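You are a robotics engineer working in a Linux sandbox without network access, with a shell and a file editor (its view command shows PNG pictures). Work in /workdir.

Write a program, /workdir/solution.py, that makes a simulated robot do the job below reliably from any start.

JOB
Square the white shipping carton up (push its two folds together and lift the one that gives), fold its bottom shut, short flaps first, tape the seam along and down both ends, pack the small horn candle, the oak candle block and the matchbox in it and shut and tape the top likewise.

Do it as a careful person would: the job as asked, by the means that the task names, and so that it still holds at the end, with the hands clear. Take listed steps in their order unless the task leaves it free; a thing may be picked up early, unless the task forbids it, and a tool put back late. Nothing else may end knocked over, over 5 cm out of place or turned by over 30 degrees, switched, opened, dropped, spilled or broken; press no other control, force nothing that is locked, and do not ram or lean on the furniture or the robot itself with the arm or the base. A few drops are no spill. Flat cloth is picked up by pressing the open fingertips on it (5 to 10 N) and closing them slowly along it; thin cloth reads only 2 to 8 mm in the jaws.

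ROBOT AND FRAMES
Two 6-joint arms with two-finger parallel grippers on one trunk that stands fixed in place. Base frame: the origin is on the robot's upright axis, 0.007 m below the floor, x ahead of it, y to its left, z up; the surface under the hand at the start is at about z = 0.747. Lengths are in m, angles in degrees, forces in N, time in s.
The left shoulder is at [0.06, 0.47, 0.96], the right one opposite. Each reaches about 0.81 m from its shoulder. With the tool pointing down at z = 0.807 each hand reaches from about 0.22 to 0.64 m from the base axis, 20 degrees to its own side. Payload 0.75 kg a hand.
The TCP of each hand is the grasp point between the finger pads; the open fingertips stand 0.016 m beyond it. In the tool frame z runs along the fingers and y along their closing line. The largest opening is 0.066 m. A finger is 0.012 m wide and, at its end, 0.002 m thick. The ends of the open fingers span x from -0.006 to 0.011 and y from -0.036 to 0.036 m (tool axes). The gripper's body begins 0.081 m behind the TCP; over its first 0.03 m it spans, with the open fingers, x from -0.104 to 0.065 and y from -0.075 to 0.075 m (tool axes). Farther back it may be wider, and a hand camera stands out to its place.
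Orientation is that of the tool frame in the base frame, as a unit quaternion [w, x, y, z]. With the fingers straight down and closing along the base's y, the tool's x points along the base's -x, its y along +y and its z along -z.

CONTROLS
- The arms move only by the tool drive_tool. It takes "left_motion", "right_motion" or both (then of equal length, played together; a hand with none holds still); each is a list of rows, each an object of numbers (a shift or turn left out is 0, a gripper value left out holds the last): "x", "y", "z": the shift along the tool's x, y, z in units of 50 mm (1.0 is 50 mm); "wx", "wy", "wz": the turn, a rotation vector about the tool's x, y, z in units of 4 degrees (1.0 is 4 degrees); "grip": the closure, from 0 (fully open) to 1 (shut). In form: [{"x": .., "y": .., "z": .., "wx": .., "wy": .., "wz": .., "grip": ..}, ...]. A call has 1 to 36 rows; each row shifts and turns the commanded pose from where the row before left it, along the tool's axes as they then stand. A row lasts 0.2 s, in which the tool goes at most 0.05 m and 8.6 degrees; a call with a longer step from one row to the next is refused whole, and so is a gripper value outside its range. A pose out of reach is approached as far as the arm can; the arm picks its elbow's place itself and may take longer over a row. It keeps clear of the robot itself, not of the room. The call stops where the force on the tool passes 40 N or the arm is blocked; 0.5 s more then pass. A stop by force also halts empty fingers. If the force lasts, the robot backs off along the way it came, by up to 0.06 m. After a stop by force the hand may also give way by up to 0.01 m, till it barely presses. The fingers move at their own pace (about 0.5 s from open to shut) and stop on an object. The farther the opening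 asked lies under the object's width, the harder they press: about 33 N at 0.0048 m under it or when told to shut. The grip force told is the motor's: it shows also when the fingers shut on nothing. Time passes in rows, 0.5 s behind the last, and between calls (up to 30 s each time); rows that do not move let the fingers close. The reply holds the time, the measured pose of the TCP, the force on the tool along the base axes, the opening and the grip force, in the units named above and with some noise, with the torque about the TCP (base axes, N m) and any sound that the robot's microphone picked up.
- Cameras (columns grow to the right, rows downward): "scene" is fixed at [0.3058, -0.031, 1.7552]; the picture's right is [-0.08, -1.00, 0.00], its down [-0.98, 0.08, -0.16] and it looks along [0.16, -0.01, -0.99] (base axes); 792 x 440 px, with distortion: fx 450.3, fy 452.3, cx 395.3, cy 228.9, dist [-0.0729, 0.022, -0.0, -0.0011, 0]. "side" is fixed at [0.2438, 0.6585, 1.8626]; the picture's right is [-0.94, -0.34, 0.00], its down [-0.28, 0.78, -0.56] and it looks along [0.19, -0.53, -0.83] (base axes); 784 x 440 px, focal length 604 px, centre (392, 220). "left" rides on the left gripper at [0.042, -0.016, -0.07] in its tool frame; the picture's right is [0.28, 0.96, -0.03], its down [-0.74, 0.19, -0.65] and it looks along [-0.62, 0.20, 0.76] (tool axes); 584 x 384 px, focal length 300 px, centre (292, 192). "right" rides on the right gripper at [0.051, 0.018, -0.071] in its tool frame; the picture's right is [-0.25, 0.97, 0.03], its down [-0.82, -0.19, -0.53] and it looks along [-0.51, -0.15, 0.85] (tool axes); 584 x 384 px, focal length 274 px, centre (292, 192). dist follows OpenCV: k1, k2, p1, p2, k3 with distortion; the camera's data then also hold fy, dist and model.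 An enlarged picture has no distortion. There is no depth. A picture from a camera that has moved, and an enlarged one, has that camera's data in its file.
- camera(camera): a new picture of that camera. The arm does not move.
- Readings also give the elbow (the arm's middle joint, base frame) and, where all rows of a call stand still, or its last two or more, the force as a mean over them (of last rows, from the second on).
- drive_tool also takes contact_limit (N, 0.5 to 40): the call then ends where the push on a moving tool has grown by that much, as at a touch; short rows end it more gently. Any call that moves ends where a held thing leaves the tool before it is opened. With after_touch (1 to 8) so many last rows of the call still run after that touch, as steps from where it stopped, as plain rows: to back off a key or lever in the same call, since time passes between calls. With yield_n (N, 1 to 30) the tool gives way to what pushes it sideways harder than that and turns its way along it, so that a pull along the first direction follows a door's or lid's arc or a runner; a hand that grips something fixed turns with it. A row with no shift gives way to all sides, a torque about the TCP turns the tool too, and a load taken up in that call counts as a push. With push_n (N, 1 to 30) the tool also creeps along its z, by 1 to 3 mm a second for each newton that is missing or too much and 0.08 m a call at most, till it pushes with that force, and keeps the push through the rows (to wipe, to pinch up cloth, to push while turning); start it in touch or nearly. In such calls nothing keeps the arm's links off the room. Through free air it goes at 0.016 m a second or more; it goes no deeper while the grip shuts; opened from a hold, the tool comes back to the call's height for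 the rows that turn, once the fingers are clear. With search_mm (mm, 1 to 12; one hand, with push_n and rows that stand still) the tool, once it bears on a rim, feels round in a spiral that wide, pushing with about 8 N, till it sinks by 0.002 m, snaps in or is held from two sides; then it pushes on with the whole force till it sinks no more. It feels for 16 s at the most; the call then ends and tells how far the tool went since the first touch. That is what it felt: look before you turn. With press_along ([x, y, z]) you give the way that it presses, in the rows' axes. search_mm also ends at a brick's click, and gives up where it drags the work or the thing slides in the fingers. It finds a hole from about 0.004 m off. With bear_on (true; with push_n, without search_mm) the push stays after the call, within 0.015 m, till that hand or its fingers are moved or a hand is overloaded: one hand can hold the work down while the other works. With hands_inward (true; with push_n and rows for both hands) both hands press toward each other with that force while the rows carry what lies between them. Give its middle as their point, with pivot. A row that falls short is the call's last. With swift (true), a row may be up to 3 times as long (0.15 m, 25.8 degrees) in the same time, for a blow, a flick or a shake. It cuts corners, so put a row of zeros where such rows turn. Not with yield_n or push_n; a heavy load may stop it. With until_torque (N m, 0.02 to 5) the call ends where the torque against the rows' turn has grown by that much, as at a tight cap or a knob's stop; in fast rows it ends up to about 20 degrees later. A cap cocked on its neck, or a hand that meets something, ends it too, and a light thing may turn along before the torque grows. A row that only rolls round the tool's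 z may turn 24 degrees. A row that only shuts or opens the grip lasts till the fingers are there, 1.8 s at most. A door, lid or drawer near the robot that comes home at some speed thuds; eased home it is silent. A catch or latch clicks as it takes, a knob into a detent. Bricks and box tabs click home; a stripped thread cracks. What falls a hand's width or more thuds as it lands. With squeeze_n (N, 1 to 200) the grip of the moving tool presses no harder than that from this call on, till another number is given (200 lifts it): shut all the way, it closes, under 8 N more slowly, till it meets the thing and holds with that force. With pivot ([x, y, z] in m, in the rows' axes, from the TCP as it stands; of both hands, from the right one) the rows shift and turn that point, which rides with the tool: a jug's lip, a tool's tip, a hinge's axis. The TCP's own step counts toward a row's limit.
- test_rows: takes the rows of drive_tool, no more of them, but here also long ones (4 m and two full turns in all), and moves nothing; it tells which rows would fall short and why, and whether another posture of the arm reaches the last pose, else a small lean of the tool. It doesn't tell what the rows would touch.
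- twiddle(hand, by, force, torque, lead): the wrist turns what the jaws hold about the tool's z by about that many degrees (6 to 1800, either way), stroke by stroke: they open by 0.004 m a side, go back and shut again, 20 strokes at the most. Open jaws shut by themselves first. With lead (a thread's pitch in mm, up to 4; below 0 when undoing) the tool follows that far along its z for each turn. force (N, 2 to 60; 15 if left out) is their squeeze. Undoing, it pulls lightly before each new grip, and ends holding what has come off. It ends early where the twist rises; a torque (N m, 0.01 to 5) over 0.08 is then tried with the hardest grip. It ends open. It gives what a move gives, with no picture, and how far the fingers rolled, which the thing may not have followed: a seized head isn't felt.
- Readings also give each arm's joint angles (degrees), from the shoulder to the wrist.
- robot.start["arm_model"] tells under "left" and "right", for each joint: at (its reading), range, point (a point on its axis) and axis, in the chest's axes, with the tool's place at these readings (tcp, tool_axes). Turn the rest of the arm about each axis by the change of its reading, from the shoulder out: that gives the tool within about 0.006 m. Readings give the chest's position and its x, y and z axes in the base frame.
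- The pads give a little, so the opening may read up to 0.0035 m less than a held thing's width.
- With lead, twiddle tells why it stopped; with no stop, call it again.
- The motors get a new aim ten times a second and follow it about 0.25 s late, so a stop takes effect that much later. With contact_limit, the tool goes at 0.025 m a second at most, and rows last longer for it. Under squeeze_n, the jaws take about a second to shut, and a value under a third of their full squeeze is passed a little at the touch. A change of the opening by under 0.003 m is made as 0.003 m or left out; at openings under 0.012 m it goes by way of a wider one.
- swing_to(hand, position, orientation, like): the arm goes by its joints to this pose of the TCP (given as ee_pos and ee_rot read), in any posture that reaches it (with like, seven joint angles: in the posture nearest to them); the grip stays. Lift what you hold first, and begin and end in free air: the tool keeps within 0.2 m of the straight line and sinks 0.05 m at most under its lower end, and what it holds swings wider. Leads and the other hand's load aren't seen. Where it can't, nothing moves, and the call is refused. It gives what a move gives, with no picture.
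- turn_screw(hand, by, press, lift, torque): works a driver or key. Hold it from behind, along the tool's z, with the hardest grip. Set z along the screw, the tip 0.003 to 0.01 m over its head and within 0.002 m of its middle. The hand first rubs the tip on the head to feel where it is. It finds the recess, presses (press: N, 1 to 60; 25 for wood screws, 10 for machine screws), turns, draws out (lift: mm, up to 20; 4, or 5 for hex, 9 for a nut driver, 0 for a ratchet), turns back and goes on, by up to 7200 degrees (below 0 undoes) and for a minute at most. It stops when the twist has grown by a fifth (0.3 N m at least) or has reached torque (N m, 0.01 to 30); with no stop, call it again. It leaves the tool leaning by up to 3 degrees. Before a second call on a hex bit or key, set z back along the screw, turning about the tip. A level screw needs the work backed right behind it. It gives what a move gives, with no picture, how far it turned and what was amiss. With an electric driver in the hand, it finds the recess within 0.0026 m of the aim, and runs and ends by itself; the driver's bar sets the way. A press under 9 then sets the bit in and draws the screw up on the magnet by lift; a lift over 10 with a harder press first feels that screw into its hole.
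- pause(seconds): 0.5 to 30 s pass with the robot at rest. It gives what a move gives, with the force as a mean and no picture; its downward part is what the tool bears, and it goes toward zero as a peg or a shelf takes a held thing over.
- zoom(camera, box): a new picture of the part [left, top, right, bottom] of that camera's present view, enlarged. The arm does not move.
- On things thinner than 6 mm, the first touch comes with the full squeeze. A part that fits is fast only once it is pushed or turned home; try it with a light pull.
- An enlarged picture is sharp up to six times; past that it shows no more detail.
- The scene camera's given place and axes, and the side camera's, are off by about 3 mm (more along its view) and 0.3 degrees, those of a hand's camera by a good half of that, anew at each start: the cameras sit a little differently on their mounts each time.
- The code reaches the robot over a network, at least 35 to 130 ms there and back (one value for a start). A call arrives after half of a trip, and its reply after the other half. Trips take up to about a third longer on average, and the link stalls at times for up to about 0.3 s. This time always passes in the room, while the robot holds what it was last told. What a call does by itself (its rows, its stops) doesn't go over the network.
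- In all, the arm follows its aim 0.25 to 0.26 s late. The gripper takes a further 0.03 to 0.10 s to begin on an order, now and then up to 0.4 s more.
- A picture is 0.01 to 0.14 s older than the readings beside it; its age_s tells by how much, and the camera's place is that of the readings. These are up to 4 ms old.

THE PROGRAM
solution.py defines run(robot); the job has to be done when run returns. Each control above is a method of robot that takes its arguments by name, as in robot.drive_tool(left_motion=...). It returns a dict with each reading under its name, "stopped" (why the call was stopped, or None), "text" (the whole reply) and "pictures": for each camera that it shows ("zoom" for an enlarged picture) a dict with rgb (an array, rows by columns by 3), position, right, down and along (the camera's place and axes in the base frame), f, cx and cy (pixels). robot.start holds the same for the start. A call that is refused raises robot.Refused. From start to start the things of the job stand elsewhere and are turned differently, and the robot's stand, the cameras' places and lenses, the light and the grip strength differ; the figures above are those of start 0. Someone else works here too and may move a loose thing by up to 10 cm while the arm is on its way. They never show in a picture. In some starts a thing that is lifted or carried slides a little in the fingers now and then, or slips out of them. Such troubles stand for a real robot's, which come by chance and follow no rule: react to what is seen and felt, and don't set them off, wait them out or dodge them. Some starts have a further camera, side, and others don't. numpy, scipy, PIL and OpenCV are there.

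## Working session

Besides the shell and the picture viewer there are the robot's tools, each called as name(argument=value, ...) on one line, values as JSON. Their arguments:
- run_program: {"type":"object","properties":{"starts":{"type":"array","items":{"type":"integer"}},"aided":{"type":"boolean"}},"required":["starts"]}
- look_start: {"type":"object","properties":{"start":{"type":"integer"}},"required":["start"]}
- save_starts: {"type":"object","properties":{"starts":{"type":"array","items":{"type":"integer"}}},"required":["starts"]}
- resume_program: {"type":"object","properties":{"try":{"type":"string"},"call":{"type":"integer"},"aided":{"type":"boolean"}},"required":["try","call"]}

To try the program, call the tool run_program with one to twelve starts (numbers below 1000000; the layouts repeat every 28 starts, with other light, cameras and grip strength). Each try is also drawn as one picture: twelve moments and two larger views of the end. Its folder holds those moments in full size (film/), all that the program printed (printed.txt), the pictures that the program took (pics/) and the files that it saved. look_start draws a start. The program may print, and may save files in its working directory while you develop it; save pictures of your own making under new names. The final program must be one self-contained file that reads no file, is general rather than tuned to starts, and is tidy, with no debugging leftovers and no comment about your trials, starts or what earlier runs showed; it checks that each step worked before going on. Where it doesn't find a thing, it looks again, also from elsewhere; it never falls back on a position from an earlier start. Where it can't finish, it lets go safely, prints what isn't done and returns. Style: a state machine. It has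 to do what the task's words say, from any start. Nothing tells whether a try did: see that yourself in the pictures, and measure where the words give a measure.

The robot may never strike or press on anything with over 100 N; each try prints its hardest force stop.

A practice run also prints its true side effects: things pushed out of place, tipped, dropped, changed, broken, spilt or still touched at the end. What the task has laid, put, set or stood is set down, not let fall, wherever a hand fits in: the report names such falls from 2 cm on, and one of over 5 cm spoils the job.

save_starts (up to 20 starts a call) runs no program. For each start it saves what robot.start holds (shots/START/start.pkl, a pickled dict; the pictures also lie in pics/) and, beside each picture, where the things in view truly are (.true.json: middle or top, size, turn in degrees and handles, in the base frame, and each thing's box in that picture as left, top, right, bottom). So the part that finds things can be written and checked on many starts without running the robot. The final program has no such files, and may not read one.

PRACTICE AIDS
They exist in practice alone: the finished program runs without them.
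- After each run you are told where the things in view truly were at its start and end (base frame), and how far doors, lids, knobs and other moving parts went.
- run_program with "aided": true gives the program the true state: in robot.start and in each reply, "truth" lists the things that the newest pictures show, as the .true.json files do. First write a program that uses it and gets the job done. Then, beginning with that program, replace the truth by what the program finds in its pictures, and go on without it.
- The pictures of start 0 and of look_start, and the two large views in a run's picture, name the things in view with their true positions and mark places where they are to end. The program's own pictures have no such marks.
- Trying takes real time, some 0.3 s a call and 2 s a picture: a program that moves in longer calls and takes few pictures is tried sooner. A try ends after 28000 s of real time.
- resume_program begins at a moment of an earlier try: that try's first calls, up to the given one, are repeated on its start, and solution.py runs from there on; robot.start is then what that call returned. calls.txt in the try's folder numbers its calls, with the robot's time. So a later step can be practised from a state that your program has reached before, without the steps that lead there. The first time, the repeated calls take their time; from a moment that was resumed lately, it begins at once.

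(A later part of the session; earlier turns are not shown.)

```bash
cd /workdir && cat src/00_head.py src/10_motion.py src/20_carton.py
```

```text
"""Sets a shipping carton up, tapes its bottom, packs it and tapes its top."""
import itertools
from collections import Counter, namedtuple
from functools import cached_property, lru_cache

import cv2
import numpy as np
from scipy.interpolate import CubicSpline
from scipy.spatial.distance import cdist
from scipy.spatial.transform import Rotation

X, Y, Z = np.eye(3)
ZERO = np.zeros(3)


class Trouble(Exception):
    """A step did not work."""


# ---------------------------------------------------------------- geometry

def vec(*values):
    return np.array(values, float)


def norm(v):
    return float(np.sqrt(np.dot(v, v)))


def unit(v):
    return v / norm(v)


def cos(degrees):
    return np.cos(np.radians(degrees))


def sin(degrees):
    return np.sin(np.radians(degrees))


def cross(a, b):
    return vec(a[1] * b[2] - a[2] * b[1], a[2] * b[0] - a[0] * b[2], a[0] * b[1] - a[1] * b[0])


def heading(degrees):
    return vec(cos(degrees), sin(degrees), 0)


def bearing(v):
    return float(np.degrees(np.arctan2(v[1], v[0])))


def wrap(degrees, period=360):
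    return (degrees + period / 2) % period - period / 2


def exp_rot(v):
    return cv2.Rodrigues(np.asarray(v, float))[0]


def log_rot(R):
    return Rotation.from_matrix(R).as_rotvec()


def turn(axis, degrees):
    return exp_rot(unit(axis) * np.radians(degrees))


def angle_between(R1, R2):
    return float(np.degrees(np.arccos(np.clip((np.sum(R1 * R2) - 1) / 2, -1, 1))))


def frame(z, x=None, y=None):
    """Axes with the given z, and x or y as near as can be to the given one."""
    z = unit(z)
    x = unit(cross(y, z)) if x is None else unit(x - z * (x @ z))
    return np.column_stack([x, cross(z, x), z])



def leaning(toward, lean):
    """Axes of a hand that points down and `lean` degrees toward that side, its bulky back up."""
    return frame(toward * sin(lean) - Z * cos(lean), y=cross(Z, toward))


def level(v):
    return v * (X + Y)


Box = namedtuple('Box', 'centre R half')


def box_distance(points, boxes):
    """How far each point lies outside the nearest box."""
    centres, axes, halves = (np.array(part) for part in zip(*boxes))
    local = np.einsum('pbi,bij->pbj', points[:, None] - centres, axes)
    beyond = np.abs(local) - halves
    return (np.linalg.norm(np.maximum(beyond, 0), axis=2) + np.minimum(beyond.max(axis=2), 0)).min(axis=1)


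def shadowed(points, rays, boxes):
    """Whether the ray from each point meets a box."""
    centres, axes, halves = (np.array(part) for part in zip(*boxes))
    local = np.einsum('pbi,bij->pbj', points[:, None] - centres, axes)
    way = np.einsum('pi,bij->pbj', rays, axes) + 1e-12
    enter, leave = -local / way - halves / np.abs(way), -local / way + halves / np.abs(way)
    return np.any(np.maximum(enter.max(axis=2), 0) < leave.min(axis=2), axis=1)


def ball_gap(a, b):
    return float((cdist(a[:, :3], b[:, :3]) - a[:, 3:] - b[:, 3]).min())


def box_gap(balls, boxes):
    return float((box_distance(balls[:, :3], boxes) - balls[:, 3]).min()) if boxes else 1.0

# ---------------------------------------------------------------- the arms

UPPER_ARM, FOREARM, HAND_LENGTH, ELBOW_CRANK = 0.3059, 0.3, 0.1997, np.radians(11.25)
TRUNK_LEAN = 0.5
JOINT_LIMITS = np.radians([[-170, 170], [-100, 67], [22, 174], [-170, 170], [-101, 122], [-171, 171]])
EASY_RANGE = np.radians([[-165, 165], [-95, 64], [38, 170], [-165, 165], [-98, 119], [-166, 166]])
STIFFNESS = vec(82, 230, 280, 60, 120, 33)                     # N m per radian
SAG = np.radians([0, 0.15, 0.19, 0.8, 0.45, 1.0])              # per N m of the arm's weight
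DEAD_BAND = np.radians([0.23, 0.03, 0.24, 0.12, 0.07, 0.26])   # what friction holds back
LOAD_BAND = np.radians([0, 0.092, 0.05, 0.04, 0.04, 0.1])      # and per N m on the joint
OPEN = 0.066
TIP = vec(0.004, 0, 0.016)
# How far the joints' zeros, the shoulder's place and lean and the hand camera's place may be off.
ARM_ERRORS = np.r_[np.radians([0.8, 0.8, 0.8, 3, 1.2, 2.5]), [0.003] * 3, np.radians([0.3, 0.3]), [0.002] * 3]
# Which of an arm's balls belong together.
FINGER_PARTS = [slice(14, 24), slice(24, 34)]
ARM_PARTS = [slice(0, 7), slice(7, 14), slice(34, 48), slice(48, 53), slice(53, 58)]

# A pose of the TCP, with the jaws' opening and the force to press with at the point `at`.
Way = namedtuple('Way', 'p R opening force at', defaults=(None, ZERO, TIP))


def placed(point, R, opening=None, force=ZERO, at=TIP):
    """The way point that brings the point `at` of the tool to `point`."""
    return Way(point - R @ at, R, opening, force, at)


def swung(way, pivot, axis, degrees, step=ZERO):
    Q = turn(axis, degrees)
    return way._replace(p=pivot + Q @ (way.p - pivot) + step, R=Q @ way.R)


def backed(way, distance, step=ZERO):
    """The way point drawn back along the fingers, pressing on nothing."""
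    return way._replace(p=way.p - way.R[:, 2] * distance + step, force=ZERO)


def ease(q):
    """How many degrees the joints stay from their limits, from a stretched elbow and from a straight wrist."""
    return float(np.degrees(min(np.minimum(q - EASY_RANGE[:, 0], EASY_RANGE[:, 1] - q).min(), abs(q[4]) - 0.17)))


def rot_y(a):
    c, s = np.cos(a), np.sin(a)
    return np.array([[c, 0, s], [0, 1, 0], [-s, 0, c]])


def rot_z(a):
    c, s = np.cos(a), np.sin(a)
    return np.array([[c, -s, 0], [s, c, 0], [0, 0, 1]])


@lru_cache(maxsize=64)
def hand_balls(opening):
    """Balls (x, y, z, radius in the tool frame) that fill the gripper."""
    finger = [(5, 1, 12, 5), (4, 4, 1, 8), (-4, 7, -14, 9), (8, 7, -14, 9), (-12, 10, -30, 11), (9, 10, -30, 11),
              (-19, 12, -45, 12), (15, 12, -45, 12), (-12, 14, -62, 12), (8, 14, -62, 12)]
    balls = [(x, side * (y + 500 * opening), z, r) for side in (-1, 1) for x, y, z, r in finger]
    balls += [(x, y, -85, 15) for x in (-12, 4) for y in (-63, -42, 42, 63)]
    balls += [(x, y, -85, 15) for x in (-22, 15) for y in (-20, 0, 20)]
    balls += [(x, y, z, 18) for x, z in ((-78, -118), (-97, -110)) for y in (-11, 11)]
    balls += [(-55, 0, -120, 15), (53, -16, -80, 14), (53, 16, -80, 14), (-10, 0, -115, 32), (0, 0, -155, 36),
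              (0, 0, -200, 40)]
    return np.array(balls) / 1000


class Arm:
    """Kinematics of one arm, as its motors read it and as the cameras find it."""

    def __init__(self, name):
        self.name = name
        self.sign = -1 if name == 'left' else 1
        self.shoulder = vec(0.06, -0.47 * self.sign, 0.96)
        self.error = np.zeros(len(ARM_ERRORS))
        self.bias = np.zeros(6)
        self.direction = np.zeros(6)
        self.grip = None    # the thing that it carries, in the tool frame
        self.busy = False   # it must stay where it is
        self.read = self.q = self.command = self.way = None
        self.width = self.squeeze = 0.0
        self.force = self.torque = ZERO

    @property
    def error(self):
        return self._error

    @error.setter
    def error(self, values):
        self._error = values
        self.offsets, self.shift, lean, self.eye_error = np.split(values, [6, 9, 11])
        self.lean = exp_rot(np.r_[lean, 0]) @ turn(Y, TRUNK_LEAN)

    def chain(self, q):
        """TCP, tool axes, joint points and joint axes of the ideal arm."""
        s = self.sign
        base = rot_z(s * q[0])
        elbow = self.shoulder + base @ rot_y(q[1] + ELBOW_CRANK)[:, 2] * UPPER_ARM
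        fore = base @ rot_y(q[1] + q[2])
        wrist = elbow + fore[:, 2] * FOREARM
        rolled = fore @ rot_z(s * q[3])
        R = rolled @ rot_y(q[4]) @ rot_z(s * q[5])
        points = np.array([self.shoulder, self.shoulder, elbow, wrist, wrist, wrist])
        axes = np.array([Z * s, base[:, 1], base[:, 1], fore[:, 2] * s, rolled[:, 1], R[:, 2] * s])
        return wrist + R[:, 2] * HAND_LENGTH, R, points, axes

    def true_pose(self, q):
        p, R = self.chain(q + self.offsets)[:2]
        return self.shoulder + self.shift + self.lean @ (p - self.shoulder), self.lean @ R

    def pose(self):
        return self.true_pose(self.read)

    def point(self, at=TIP):
        p, R = self.pose()
        return p + R @ at

    def postures(self, way):
        """The joint readings that give a true pose: with the wrist bent down, and with it bent up."""
        s = self.sign
        R = self.lean.T @ way.R
        w = self.lean.T @ (way.p - self.shoulder - self.shift) - R[:, 2] * HAND_LENGTH
        d = norm(w)
        if not 0.1 < d < UPPER_ARM + FOREARM:
            return []
        waist = np.arctan2(w[1], w[0])
        lift = (np.arctan2(np.hypot(w[0], w[1]), w[2]) - ELBOW_CRANK
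                - np.arccos((UPPER_ARM ** 2 + d * d - FOREARM ** 2) / (2 * UPPER_ARM * d)))
        bend = np.pi + ELBOW_CRANK - np.arccos(
            (UPPER_ARM ** 2 + FOREARM ** 2 - d * d) / (2 * UPPER_ARM * FOREARM))
        M = (rot_z(waist) @ rot_y(lift + bend)).T @ R
        pitch = np.arccos(np.clip(M[2, 2], -1, 1))
        both = [vec(s * waist, lift, bend, s * np.arctan2(k * M[1, 2], k * M[0, 2]), k * pitch,
                    s * np.arctan2(k * M[2, 1], -k * M[2, 0])) - self.offsets for k in (1, -1)]
        return [q for q in both if np.all(q > JOINT_LIMITS[:, 0]) and np.all(q < JOINT_LIMITS[:, 1])]

    def solve(self, way, near):
        return min(self.postures(way), key=lambda q: abs(q[3] - near[3]), default=None)

    def plan(self, ways):
        """The ease of a run of way points and its postures, with the wrist bent down where that is easy."""
        plans = [(-90, [])]
        for q in self.postures(ways[0]):
            path = [q]
            for way in ways[1:]:
                q = self.solve(way, q)
                if q is None:
                    break
                path.append(q)
            else:
                whirl = np.degrees(np.abs(np.diff(path, axis=0)[:, 3]).max(initial=0))
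                plans.append((min(*map(ease, path), 65 - whirl), path))
        return max(plans, key=lambda plan: min(plan[0], 6))

    def balls(self, q, opening=None):
        """Balls that fill the arm, and last what it holds, in the base frame."""
        p, R, points, _ = self.chain(q + self.offsets)
        local = hand_balls(self.width if opening is None else opening)
        if self.grip is not None:
            local = np.vstack([local, self.grip.balls])
        t = np.linspace(0, 0.85, 7)[:, None]
        links = points[2] + np.vstack([(points[0] - points[2]) * t[::-1], (points[3] - points[2]) * t])
        centres = (np.vstack([links, p + local[:, :3] @ R.T]) - self.shoulder) @ self.lean.T
        return np.c_[centres + self.shoulder + self.shift, np.r_[np.full(14, 0.04), local[:, 3]]]

    def give(self, q, force, at):
        """How far the soft joints lag behind their command under weight and force."""
        p, R, points, axes = self.chain(q)

        def torque(point, f):
            return np.sum(axes * np.cross(point - points, f), axis=1)

        elbow, wrist = points[2], points[3]
        weight = (torque(self.shoulder * 0.35 + elbow * 0.65, -7.85 * Z) * vec(1, 1, 0, 0, 0, 0)
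                  + torque(elbow * 0.4 + wrist * 0.6, -6.87 * Z) * vec(1, 1, 1, 0, 0, 0)
                  + torque(wrist + R @ vec(-0.01, 0, 0.085), -7.85 * Z))
        outer = torque(p + R @ at, -force)
        if self.grip is not None:
            outer += torque(p + R @ self.grip.at(self.grip.balance), -Z * self.grip.weight)
        friction = (DEAD_BAND + LOAD_BAND * np.abs(weight + outer)) * self.direction
        return SAG * weight + outer / STIFFNESS - friction

    def aim(self, q, force, at):
        """The pose to command so that the joints come to rest at q."""
        self.direction = np.clip(self.direction + (q - self.q) / np.radians(0.12), -1, 1)
        self.q = q
        return self.chain(q - self.give(q, force, at) - self.bias)[:2]

    def take(self, reply):
        self.read = np.radians(np.delete(reply[self.name + '_joint angles'], 2))
        w, x, y, z = reply[self.name + '_ee_rot']
        self.read_pose = vec(*reply[self.name + '_ee_pos']), Rotation.from_quat([x, y, z, w]).as_matrix()
        p, R, points, axes = self.chain(self.read)
        jacobian = np.cross(axes, p - points).T
        self.read = self.read + jacobian.T @ np.linalg.solve(
            jacobian @ jacobian.T + 0.01 * np.eye(3), self.read_pose[0] - p)
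        self.width = reply[self.name + '_width']
        self.squeeze = reply[self.name + '_gripper_force']
        self.force = vec(*reply[self.name + '_ft_force'])
        self.torque = vec(*reply[self.name + '_ft_torque'])

    def stand(self):
        """Plan on from where the arm really is."""
        self.q = self.read
        self.way = Way(*self.pose())

    def shifted(self, step=ZERO, opening=None, force=ZERO):
        return Way(self.way.p + step, self.way.R, opening, force, self.way.at)


# ---------------------------------------------------------------- the carton

LENGTH, WIDTH, HALF_WALL, FLAP, BOARD = 0.22, 0.15, 0.0505, 0.076, 0.004
FLAT_CORNER, FLAT_HEIGHT = 2.0, 0.0066   # the flat carton gapes a little; the height of its middle
BOTTOM, TOP = 0, 1
LONG, SHORT = (0, 2), (1, 3)


def strokes_round(corners, counts):
    """Cuts the sides of a polygon into so many strokes each, of five points each."""
    corners = np.array(corners, float)
    sides = zip(corners, np.roll(corners, -1, axis=0), counts)
    return np.vstack([a + (b - a) * ((np.arange(5 * n) + 0.7) / (5 * n + 0.4)).reshape(n, 5, 1) for a, b, n in sides])


def panel_strokes():
    """Strokes round both faces of the twelve panels, anticlockwise and in half sizes, and their panels."""
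    strokes = [strokes_round([(-s, s, -1), (-s, s, 1), (s, s, 1), (s, s, -1)], [3, 8 if panel % 2 == 0 else 6] * 2)
               for panel in range(12) for s in (1, -1)]
    return np.vstack(strokes), np.repeat(np.arange(24) // 2, [len(s) for s in strokes])


PANEL_STROKES, PANEL_OF = panel_strokes()


class Flap(namedtuple('Flap', 'hinge out axis angle half')):
    """A flap: the middle of its crease, its wall's outward normal, the way it points when unfolded."""

    @property
    def crease(self):
        """The axis about which it folds inward."""
        return cross(self.out, self.axis)

    def along(self, angle=None):
        angle = self.angle if angle is None else angle
        return self.axis * cos(angle) - self.out * sin(angle)

    def normal(self, angle=None):
        return cross(self.along(angle), self.crease)

    def point(self, radius, angle=None):
        return self.hinge + self.along(angle) * radius


class Carton:
    """The tube of four walls with its eight flaps.

    Its x runs along the long walls and its z toward the bottom flaps; `corner` is the
    angle between its walls.
    """

    ink = vec(0.5, -0.4, -0.8)

    def __init__(self, centre, R, corner, folds=None):
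        self.centre, self.R, self.corner = centre, R, corner
        self.folds = np.zeros((2, 4)) if folds is None else np.array(folds, float)

    @staticmethod
    def lying(centre, yaw, corner):
        return Carton(centre, frame(cross(heading(yaw), Z), y=Z), corner)

    def moved(self, Q, pivot, step=ZERO):
        return Carton(pivot + Q @ (self.centre - pivot) + step, Q @ self.R, self.corner, self.folds)

    def nudged(self, x):
        """Shifted by x[:3], turned by x[3:6], opened by x[6] and with its flaps folded on by the rest."""
        rise = self.R[2] @ (heading(self.corner + x[6]) - heading(self.corner)) * WIDTH / 2
        return Carton(self.centre + x[:3] + Z * rise, exp_rot(np.radians(x[3:6])) @ self.R,
                      self.corner + x[6], self.folds + x[7:].reshape(2, 4))

    def resting(self, table):
        """Set level on the table."""
        up = max(np.vstack([self.R.T, -self.R.T]), key=lambda axis: axis[2])
        tilt = cross(up, Z)
        carton = self.moved(exp_rot(tilt / np.sinc(np.arcsin(norm(tilt)) / np.pi)), self.centre)
        lowest = min(box.centre[2] - np.abs(box.R[2]) @ box.half for box in carton.boxes)
        return carton.moved(np.eye(3), ZERO, Z * (table - lowest))

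    def opened(self, corner):
        return Carton(self.centre, self.R, corner, self.folds)

    def folded(self, walls, angles):
        """With the upper flaps of these walls at other angles."""
        carton = self.opened(self.corner)
        carton.folds[self.upper, list(walls)] = angles
        return carton

    def stood(self, x, y, yaw):
        """Slid to that place and turned the shorter way till it runs along that yaw."""
        return self.moved(turn(Z, wrap(yaw - bearing(self.R[:, 0]), 180)), self.centre, level(vec(x, y, 0) - self.centre))

    def lengthwise(self, direction):
        """Its long axis, by the end that points more in that direction."""
        return unit(level(self.R[:, 0])) * np.sign(self.R[:, 0] @ direction)

    def corners(self):
        long = self.R[:, 0] * LENGTH / 2
        short = self.R @ heading(self.corner) * WIDTH / 2
        return self.centre + np.array([-long - short, long - short, long + short, short - long])

    @property
    def upper(self):
        return BOTTOM if self.R[2, 2] > 0 else TOP

    def flap(self, wall, end=None):
        end = self.upper if end is None else end
        a, b = self.corners()[[wall, (wall + 1) % 4]]
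        out = cross(unit(b - a), self.R[:, 2])
        axis = self.R[:, 2] * (1 if end == BOTTOM else -1)
        hinge = (a + b + out * BOARD) / 2 + axis * (HALF_WALL - BOARD * (wall in SHORT))
        return Flap(hinge, out, axis, self.folds[end, wall], norm(b - a) / 2 - 0.003)

    def facing(self, direction, walls, end=None):
        return max((self.flap(wall, end) for wall in walls), key=lambda flap: flap.out @ direction)

    @property
    def lid(self):
        """The middle of its upper side when that is shut."""
        return self.centre + self.flap(0).axis * (HALF_WALL + BOARD / 2)

    @cached_property
    def boxes(self):
        """The walls, the bottom flaps and the top flaps."""
        walls, flaps = [], []
        for end, wall in itertools.product((BOTTOM, TOP), range(4)):
            f = self.flap(wall, end)
            flaps.append(Box(f.point(FLAP / 2), np.column_stack([f.crease, f.normal(), f.along()]),
                             vec(f.half, BOARD / 2, FLAP / 2)))
            if end == BOTTOM:
                height = (f.hinge - self.centre) @ f.axis
                walls.append(Box(f.hinge - f.axis * height, np.column_stack([f.crease, f.out, f.axis]),
                                 vec(f.half + 0.003, BOARD / 2, height)))
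        return walls + flaps

    @cached_property
    def faces(self):
        """The strokes round the panels' broad faces, and those faces' normals."""
        centres, axes, halves = (np.array(part)[PANEL_OF] for part in zip(*self.boxes))
        strokes = centres[:, None] + np.einsum('gij,gkj->gki', axes, PANEL_STROKES * halves[:, None])
        return strokes, axes[:, :, 1] * PANEL_STROKES[:, 0, 1:2]

    def outline(self, eye):
        return self.faces[0]

    def visible(self, strokes, eye):
        middles = strokes.mean(axis=1)
        rays = (eye - middles) / np.linalg.norm(eye - middles, axis=1)[:, None]
        level = PANEL_STROKES[:, :, 2].mean(axis=1)
        on_wall = PANEL_OF < 4
        fold = self.folds[np.where(on_wall, level < 0, PANEL_OF // 4 - 1), PANEL_OF % 4]
        unbent = ((level < -0.999) | on_wall & (level > 0.999)) & (np.abs(fold) < 35)
        seen = (np.sum(self.faces[1] * rays, axis=1) > 0.15) & ~unbent
        seen[seen] = ~shadowed(middles[seen] + self.faces[1][seen] * 0.0005, rays[seen], self.boxes)
        return seen
```

```bash
cd /workdir && cat src/40_body.py src/50_watch.py
```

```text
# ---------------------------------------------------------------- moving

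PLATFORM = Box(vec(-0.33, 0, 0.33), np.eye(3), vec(0.5, 1, 0.5))
CLUTTER = 0.075   # nothing that lies on the table is higher
OUTSIDE = -0.56   # the right arm does not swing out beyond its shoulder
BACK = 0.67       # tall things stand at the back of the table


def blend(a, b, t):
    """The way point at the fraction t from a to b; b's point `at` goes straight."""
    R = a.R @ exp_rot(log_rot(a.R.T @ b.R) * t)
    point = (a.p + a.R @ b.at) * (1 - t) + (b.p + b.R @ b.at) * t
    return placed(point, R, b.opening, a.force * (1 - t) + b.force * t, b.at)


def part(runs, first, last=None):
    return {arm: run[first:last] for arm, run in runs.items()}


def closure(opening):
    return float(np.clip(1 - opening / OPEN, 0, 1))


class Body:
    """Turns way points into rows and plays them."""

    def __init__(self, robot):
        self.robot = robot
        self.left, self.right = self.arms = Arm('left'), Arm('right')
        self.table = 0.742
        self.carton = self.reply = None
        self.take(robot.start if 'left_ee_pos' in robot.start else robot.pause(seconds=0.5))
        for arm in self.arms:
            arm.stand()

    def other(self, arm):
        return self.right if arm is self.left else self.left

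    def take(self, reply):
        self.reply = reply
        if 'left_ee_pos' in reply:
            for arm in self.arms:
                arm.take(reply)
        return reply

    def wait(self, seconds):
        self.take(self.robot.pause(seconds=seconds))

    def anchor(self, arm):
        """Gives the arm a commanded pose that is known exactly."""
        arm.stand()
        p, R = arm.command = arm.aim(arm.q, ZERO, TIP)
        x, y, z, w = Rotation.from_matrix(R).as_quat()
        try:
            self.take(self.robot.swing_to(
                hand=arm.name, position=p.tolist(), orientation=[float(v) for v in (w, x, y, z)],
                like=np.insert(np.degrees(arm.read), 2, 0).tolist()))
        except self.robot.Refused:
            arm.command = arm.read_pose

    def move(self, ways, speed=0.14, spin=30, rest=0, **options):
        """Takes the arms in `ways` through their way points, in step with each other."""
        ways = {arm: w if isinstance(w, list) else [w] for arm, w in ways.items()}
        steps = {arm: [(arm.q, arm.way)] for arm in ways}
        for i in range(max(map(len, ways.values()))):
            legs = {arm: (steps[arm][-1][1], w[min(i, len(w) - 1)]) for arm, w in ways.items()}
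            seconds = max(max(norm(b.p - a.p) / speed, norm(b.p - a.p + (b.R - a.R) @ b.at) / speed,
                              angle_between(a.R, b.R) / spin, norm(b.force - a.force) / 20)
                          for a, b in legs.values())
            count = max(1, int(np.ceil(seconds / 0.2 - 0.05)))
            for arm, (a, b) in legs.items():
                for k in range(count):
                    way = blend(a, b, (k + 1) / count)
                    q = arm.solve(way, steps[arm][-1][0])
                    if q is None or abs(q[4]) > 0.3 and np.abs(q - steps[arm][-1][0]).max() > 1.6:
                        raise Trouble('the %s hand cannot reach %s' % (arm.name, np.round(way.p, 3)))
                    steps[arm].append((q, way))
        self.play({arm: s[1:] + s[-1:] * rest for arm, s in steps.items()}, **options)
        for arm in ways:
            arm.q = arm.solve(arm.way, arm.read)

    def sweep(self, arm, path, opening):
        """Takes the arm through a list of postures."""
        steps, last = [], arm.q
        pace = 1 if arm.grip is None else 0.6
        for a, b in zip([arm.q] + path, path):
            count = int(np.degrees(np.abs(b - a).max()) * 2) + 1
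            for k in range(1, count + 1):
                q = a + (b - a) * k / count
                (p, R), (p0, R0) = arm.true_pose(q), arm.true_pose(last)
                if k == count or max(norm(p - p0) / 0.03, angle_between(R, R0) / 6.3, max(abs(q - last)) / 0.16) > pace:
                    steps.append((q, Way(p, R, opening)))
                    last = q
        self.play({arm: steps})
        if np.abs(arm.read - arm.q).max() > 0.6:
            self.anchor(arm)
            raise Trouble('the %s arm took another posture' % arm.name)

    def wring(self, arm, points, goal):
        """Turns the wrist over by its joints, on the way through these points of `goal.at` to the goal."""
        postures = arm.postures(goal)
        if not postures:
            raise Trouble('the %s hand cannot reach %s' % (arm.name, np.round(goal.p, 3)))
        last = min(postures, key=lambda q: norm(q - arm.q))
        points = np.array([arm.way.p + arm.way.R @ goal.at, *points, goal.p + goal.R @ goal.at])
        steps, q = [], arm.q
        for t in np.linspace(0, 1, 12 + int(np.abs(last - arm.q).max() / 0.15))[1:]:
            target = [np.interp(t, np.linspace(0, 1, len(points)), values) for values in points.T]
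            q = np.r_[q[:3], (arm.q + (last - arm.q) * t)[3:]]
            for _ in range(4):
                p, R = arm.true_pose(q)
                point, (joints, axes) = p + R @ goal.at, arm.chain(q)[2:]
                q[:3] += np.linalg.solve(np.cross(axes[:3], point - joints[:3]).T, target - point)
            steps.append((q, Way(*arm.true_pose(q), at=goal.at)))
        self.play({arm: steps})

    def play(self, steps, **options):
        """Plays (posture, way point) steps."""
        rows = {arm: [] for arm in steps}
        for i in range(len(next(iter(steps.values())))):
            aims = {arm: arm.aim(s[i][0], s[i][1].force, s[i][1].at) for arm, s in steps.items()}
            parts = 1 + int(max(max(norm(p - arm.command[0]) / 0.049, angle_between(R, arm.command[1]) / 8.5)
                                for arm, (p, R) in aims.items()))
            for arm, (p, R) in aims.items():
                p0, R0 = arm.command
                spin = log_rot(R0.T @ R) / parts
                arm.command, arm.way = (p, R), steps[arm][i][1]
                for k in range(parts):
                    shift = (R0 @ exp_rot(spin * k)).T @ (p - p0) / parts
                    values = np.r_[shift / 0.05, np.degrees(spin) / 4].tolist()
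                    row = dict(zip(('x', 'y', 'z', 'wx', 'wy', 'wz'), values))
                    if arm.way.opening is not None:
                        row['grip'] = closure(arm.way.opening)
                    rows[arm].append(row)
        total = len(next(iter(rows.values())))
        for first in range(0, total, 36):
            motions = {arm.name + '_motion': r[first:first + 36] for arm, r in rows.items()}
            reply = self.take(self.robot.drive_tool(**motions, **options))
            if reply['stopped'] or 'out of reach' in reply['text']:
                for arm in self.arms:
                    self.anchor(arm)
                raise Trouble(reply['stopped'] or 'a pose was out of reach')

    def settle(self, *arms, within=0.0015):
        """Takes out what the free arms still lie off their way points."""
        for _ in range(2):
            off = [arm for arm in arms if norm(arm.point(arm.way.at) - arm.way.p - arm.way.R @ arm.way.at) > within]
            if not off:
                return
            for arm in off:
                arm.bias = np.clip(arm.bias + 0.8 * (arm.read - arm.q), -0.02, 0.02)
                arm.q = arm.read
            self.move({arm: arm.way for arm in off})

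    def jaws(self, opening, *arms, **options):
        self.move({arm: arm.way._replace(opening=opening) for arm in arms}, rest=1, **options)

    def slack(self, arm, q):
        """The room that a posture has to spare toward each thing that a travelling arm keeps off."""
        other, balls = self.other(arm), arm.balls(q)
        return vec(box_gap(balls[7:], [PLATFORM]) - 0.015,
                   np.min(balls[:, 2] - balls[:, 3]) - self.table - CLUTTER,
                   np.min(balls[:, 1] - balls[:, 3]) - OUTSIDE,
                   BACK - np.max(balls[:, 0] + balls[:, 3]),
                   box_gap(balls, self.carton and self.carton.boxes) - 0.025,
                   ball_gap(balls, other.balls(other.q)) - 0.03,
                   ball_gap(balls[:10], balls[14:]) - 0.005)

    def route(self, arm, goal):
        """Postures by which the arm gets to the posture `goal` without touching anything."""
        ends = [(arm.balls(q), self.slack(arm, q)) for q in (arm.q, goal)]

        def clear(q):
            balls = arm.balls(q)
            needed = np.min([slack + 0.12 * np.abs(balls - end).max() for end, slack in ends], axis=0)
            return np.all(self.slack(arm, q) > np.minimum(needed, 0) - 0.004)

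        def length(*path):
            return sum(np.abs(arm.balls(a) - arm.balls(b)).max() + 0.05 * norm(a - b) for a, b in zip(path, path[1:]))

        def passable(*path):
            return all(clear(a + (b - a) * t) for a, b in zip(path, path[1:])
                       for t in np.linspace(0, 1, int(length(a, b) / 0.02) + 3)[1:-1])

        if passable(arm.q, goal):
            return [goal]
        dice = np.random.default_rng(0)
        trees, routes = ([[arm.q]], [[goal]]), []
        for attempt in range(600):
            a, b = (tree[dice.integers(len(tree))][-1] for tree in trees)
            near = a + (b - a) * np.clip(dice.uniform(-0.4, 1.4), 0, 1)
            p, R = arm.true_pose(near)
            spread = min(0.05 + attempt / 500, 0.15)
            via = arm.solve(Way(p + (dice.normal(size=3) * 0.7 + Z * 0.7 - R[:, 2] * 0.5) * spread,
                                exp_rot(dice.normal(size=3) * spread * 2.5) @ R), near)
            if via is None or not clear(via):
                continue
            links = []
            for tree in trees:
                nearest = tree[:1] + sorted(tree[1:], key=lambda path: norm(path[-1] - via))[:3]
                link = next((path + [via] for path in nearest if passable(path[-1], via)), None)
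                if link:
                    tree.append(link)
                    links.append(link)
            if len(links) == 2:
                routes.append(links[0] + links[1][-2::-1])
            if len(routes) > 5 - attempt / 15 and routes:
                return min(routes, key=lambda path: length(*path))[1:]
        raise Trouble('the %s arm finds no free way' % arm.name)

    def travel(self, arm, goal, opening=None):
        arm.bias = np.zeros(6)
        self.sweep(arm, self.route(arm, goal), opening)

    def retire(self, arm):
        self.travel(arm, arm.postures(Way(vec(0.4, -0.4 * arm.sign, 1.02), leaning(X, 15)))[0])

    def reach(self, runs):
        """Takes the arms through free air to where their runs begin, in postures that suit the whole runs."""
        paths = {arm: arm.plan(run)[1] for arm, run in runs.items()}
        if not all(paths.values()):
            raise Trouble('the work is out of reach')

        def gap(arm):
            other = self.other(arm)
            return min(ball_gap(arm.balls(q), other.balls(other.q)) for q in paths[arm][:1 if other in runs else None])

        order = sorted(runs, key=gap, reverse=True)
        if gap(order[0]) < 0.06 and not self.other(order[0]).busy:
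            self.retire(self.other(order[0]))
        for arm in order:
            self.travel(arm, paths[arm][0], runs[arm][0].opening)


# ---------------------------------------------------------------- looking

class Watch(Body):
    """Takes pictures and keeps track of where things are."""

    def __init__(self, robot):
        super().__init__(robot)
        self.stands = {name: Stand() for name in robot.start['pictures'] if name in ('scene', 'side')}
        carriers = dict(self.stands, left=self.left, right=self.right)
        self.survey = [View(picture, carriers[name], self.arms) for name, picture in robot.start['pictures'].items()]
        self.mounts = {view.carrier: view.mount for view in self.survey}
        self.ground, self.things, self.sighting = None, {}, []

    def hand_views(self, *arms):
        self.wait(0.5)
        return [View(self.take(self.robot.camera(camera=arm.name))['pictures'][arm.name], arm, self.arms)
                for arm in arms]

    def room_views(self, target=None, radius=0.2):
        """Pictures from the fixed cameras, enlarged round the target if there is one."""
        views = []
        for name, stand in self.stands.items():
            if target is None:
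                views.append(View(self.take(self.robot.camera(camera=name))['pictures'][name], stand, self.arms))
                continue
            whole = next(view for view in self.survey if view.carrier is stand)
            size = vec(*whole.rgb.shape[1::-1])
            half = size * min(0.5, radius * whole.focal[1] / norm(target - whole.place()) / size[1])
            middle = whole.project(target)
            if np.all(np.abs(middle - size / 2) < size / 2):
                middle = np.clip(middle, half, size - half)
                reply = self.take(self.robot.zoom(camera=name, box=np.r_[middle - half, middle + half].astype(int).tolist()))
                views.append(View(reply['pictures']['zoom'], stand, self.arms))
        return views

    def viewpoints(self, arm, target, distance, lean, spare=0.0):
        """The free postures from which the arm's camera sees the target past its fingers, the best first."""
        position, axes = self.mounts[arm]
        gaze = unit(axes[:, 2] - 0.22 * axes[:, 1])
        options = itertools.product((0, 0.08, 0.16, 0.24), (0, -17, 17, 32), range(-165, 180, 15))
        for farther, steeper, aside in sorted(options, key=lambda o: o[0] / 0.08 + abs(o[1]) / 25 + abs(o[2]) / 150):
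            R = leaning(heading(bearing(target - arm.shoulder) + aside), lean + steeper)
            easy, path = arm.plan([Way(target - R @ (position + gaze * (distance + farther)), R)])
            if easy > 0 and path[0][4] > 0 and self.slack(arm, path[0]).min() > spare:
                yield path[0]

    def tour(self, arm, target, count, distance=0.28):
        """So many pictures of the target, from poses as different as they can be."""
        postures = np.array(list(itertools.islice(self.viewpoints(arm, target, distance, 0, 0.025), count ** 2 * 2)))
        if not len(postures):
            return []
        weights = vec(2, 2, 2, 1.5, 1.5, 0.7)
        chosen = [int(np.argmin(np.linalg.norm(postures - np.median(postures, axis=0), axis=1)))]
        while len(chosen) < min(count, len(postures)):
            chosen.append(int(cdist(postures * weights, postures[chosen] * weights).min(axis=1).argmax()))
        views = []
        while chosen:
            nearest = min(chosen, key=lambda i: np.abs(postures[i] - arm.q).max())
            chosen.remove(nearest)
            self.travel(arm, postures[nearest], OPEN)
            views += self.hand_views(arm)
        return views

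    def look_at(self, target, distance, lean):
        """Pictures of the target from the fixed cameras and from each free hand."""
        arms = []
        for arm in sorted(self.arms, key=lambda arm: norm(arm.way.p - target)):
            posture = None if arm.busy else next(self.viewpoints(arm, target, distance, lean), None)
            if posture is not None:
                self.travel(arm, posture, OPEN)
                arms.append(arm)
        return self.hand_views(*arms) + self.room_views(target)

    def look_round(self):
        """Finds the flat carton, and by it the table's height and the errors of arms and cameras."""
        middle = find_flat(self.survey, self.table)[0].centre
        self.survey += self.tour(self.left, vec(0.48, 0.6, self.table), 2, 0.36)
        self.survey += self.tour(self.right, middle, 6)
        self.survey += self.tour(self.right, middle - Y * 0.28, 2, 0.33)
        self.survey += self.room_views()
        self.survey += self.tour(self.left, middle + Y * 0.3 + X * 0.03, 3)
        self.survey += self.tour(self.left, middle + Y * 0.08, 5)
        flats = find_flat(self.survey, self.table)
        found = calibrate(self.survey, max(flats, key=lambda flat: calibrate(self.survey, flat).support))
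        if found.support < 0.4:
            raise Trouble('the flat carton is not to be seen')
        self.carton, self.table = found.shape, found.shape.centre[2] - FLAT_HEIGHT
        self.ground = Ground(self.survey, self.table, self.carton)
        for arm in self.arms:
            arm.way = Way(*arm.true_pose(arm.q))

    def clutter(self, but=None):
        """Balls that fill the loose things on the table."""
        return np.vstack([vec(9, 9, 9, 0), self.ground.heaps]
                         + [thing.balls for kind, thing in self.things.items() if kind is not but])

    def seek(self, views, kind, region):
        """Searches a region of the plan, beside the carton and the other things."""
        points = PLAN[region] + Z * (self.table + 0.006)
        region[region] = ((box_distance(points, self.carton.boxes) > 0.006)
                          & (cdist(points[:, :2], self.clutter(kind)[:, :2]).min(axis=1) > 0.03))
        return search(views, kind, self.table, region)

    def find(self, kind, near=None):
        """Finds a thing anywhere on the table, or near where it was, from more and more sides."""
        if near is None:
            views, region = list(self.survey), self.ground.room > (-0.04 if kind is Gun else 0.005)
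        else:
            views, region = self.look_at(near, 0.3, 0), np.linalg.norm(PLAN - level(near), axis=2) < 0.17
        for count in (2, 3, 0):
            found = self.seek(views, kind, region)
            if found.support > kind.sure * (1 if count else 0.75):
                self.things[kind] = found.shape
                return
            target = found.shape.centre if near is None else near
            views += self.tour(self.left if target[1] > 0 else self.right, target, count, 0.25)
        raise Trouble('the %s is not to be seen' % kind.name)

    def see_thing(self, kind, arm):
        """Makes sure from close by that a thing still lies where it was."""
        thing = self.things[kind]
        found = fit_thing(self.hand_views(arm), thing, 0.006)
        if found.support > 0.45 and found.count >= 8:
            self.things[kind] = found.shape
        else:
            self.find(kind, thing.centre)

    def see_carton(self, *guesses):
        """Looks at the carton and takes the guess that turns out right, corrected."""
        guesses = [guess.resting(self.table) for guess in guesses or [self.carton]]
        self.carton = guesses[0]
        self.sighting = self.look_at(self.carton.centre + Z * 0.03, 0.36, 15)
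        self.carton = self.recognise(self.sighting, guesses).shape

    def see_flat(self, guess):
        self.sighting = self.look_at(guess.centre, 0.4, 0)
        self.carton = self.recognise(self.sighting, [guess] + find_flat(self.sighting, self.table)).shape

    def recognise(self, views, guesses, aloft=False):
        return max((fit_carton(views, guess, 0.02, aloft=aloft) for guess in guesses), key=lambda found: found.support)

    def glance(self, *arms):
        """Makes sure from where the hands are that the carton still stands where it was."""
        views = self.hand_views(*arms) + self.room_views(self.carton.centre)
        found = fit_carton(views, self.carton, 0.008, 0.3)
        if found.support > 0.35 and np.abs(found.shape.corners() - self.carton.corners()).max() < 0.007:
            self.carton = fit_carton(views + self.sighting, found.shape, 0.002, 0.3).shape
        else:
            self.see_carton()
```

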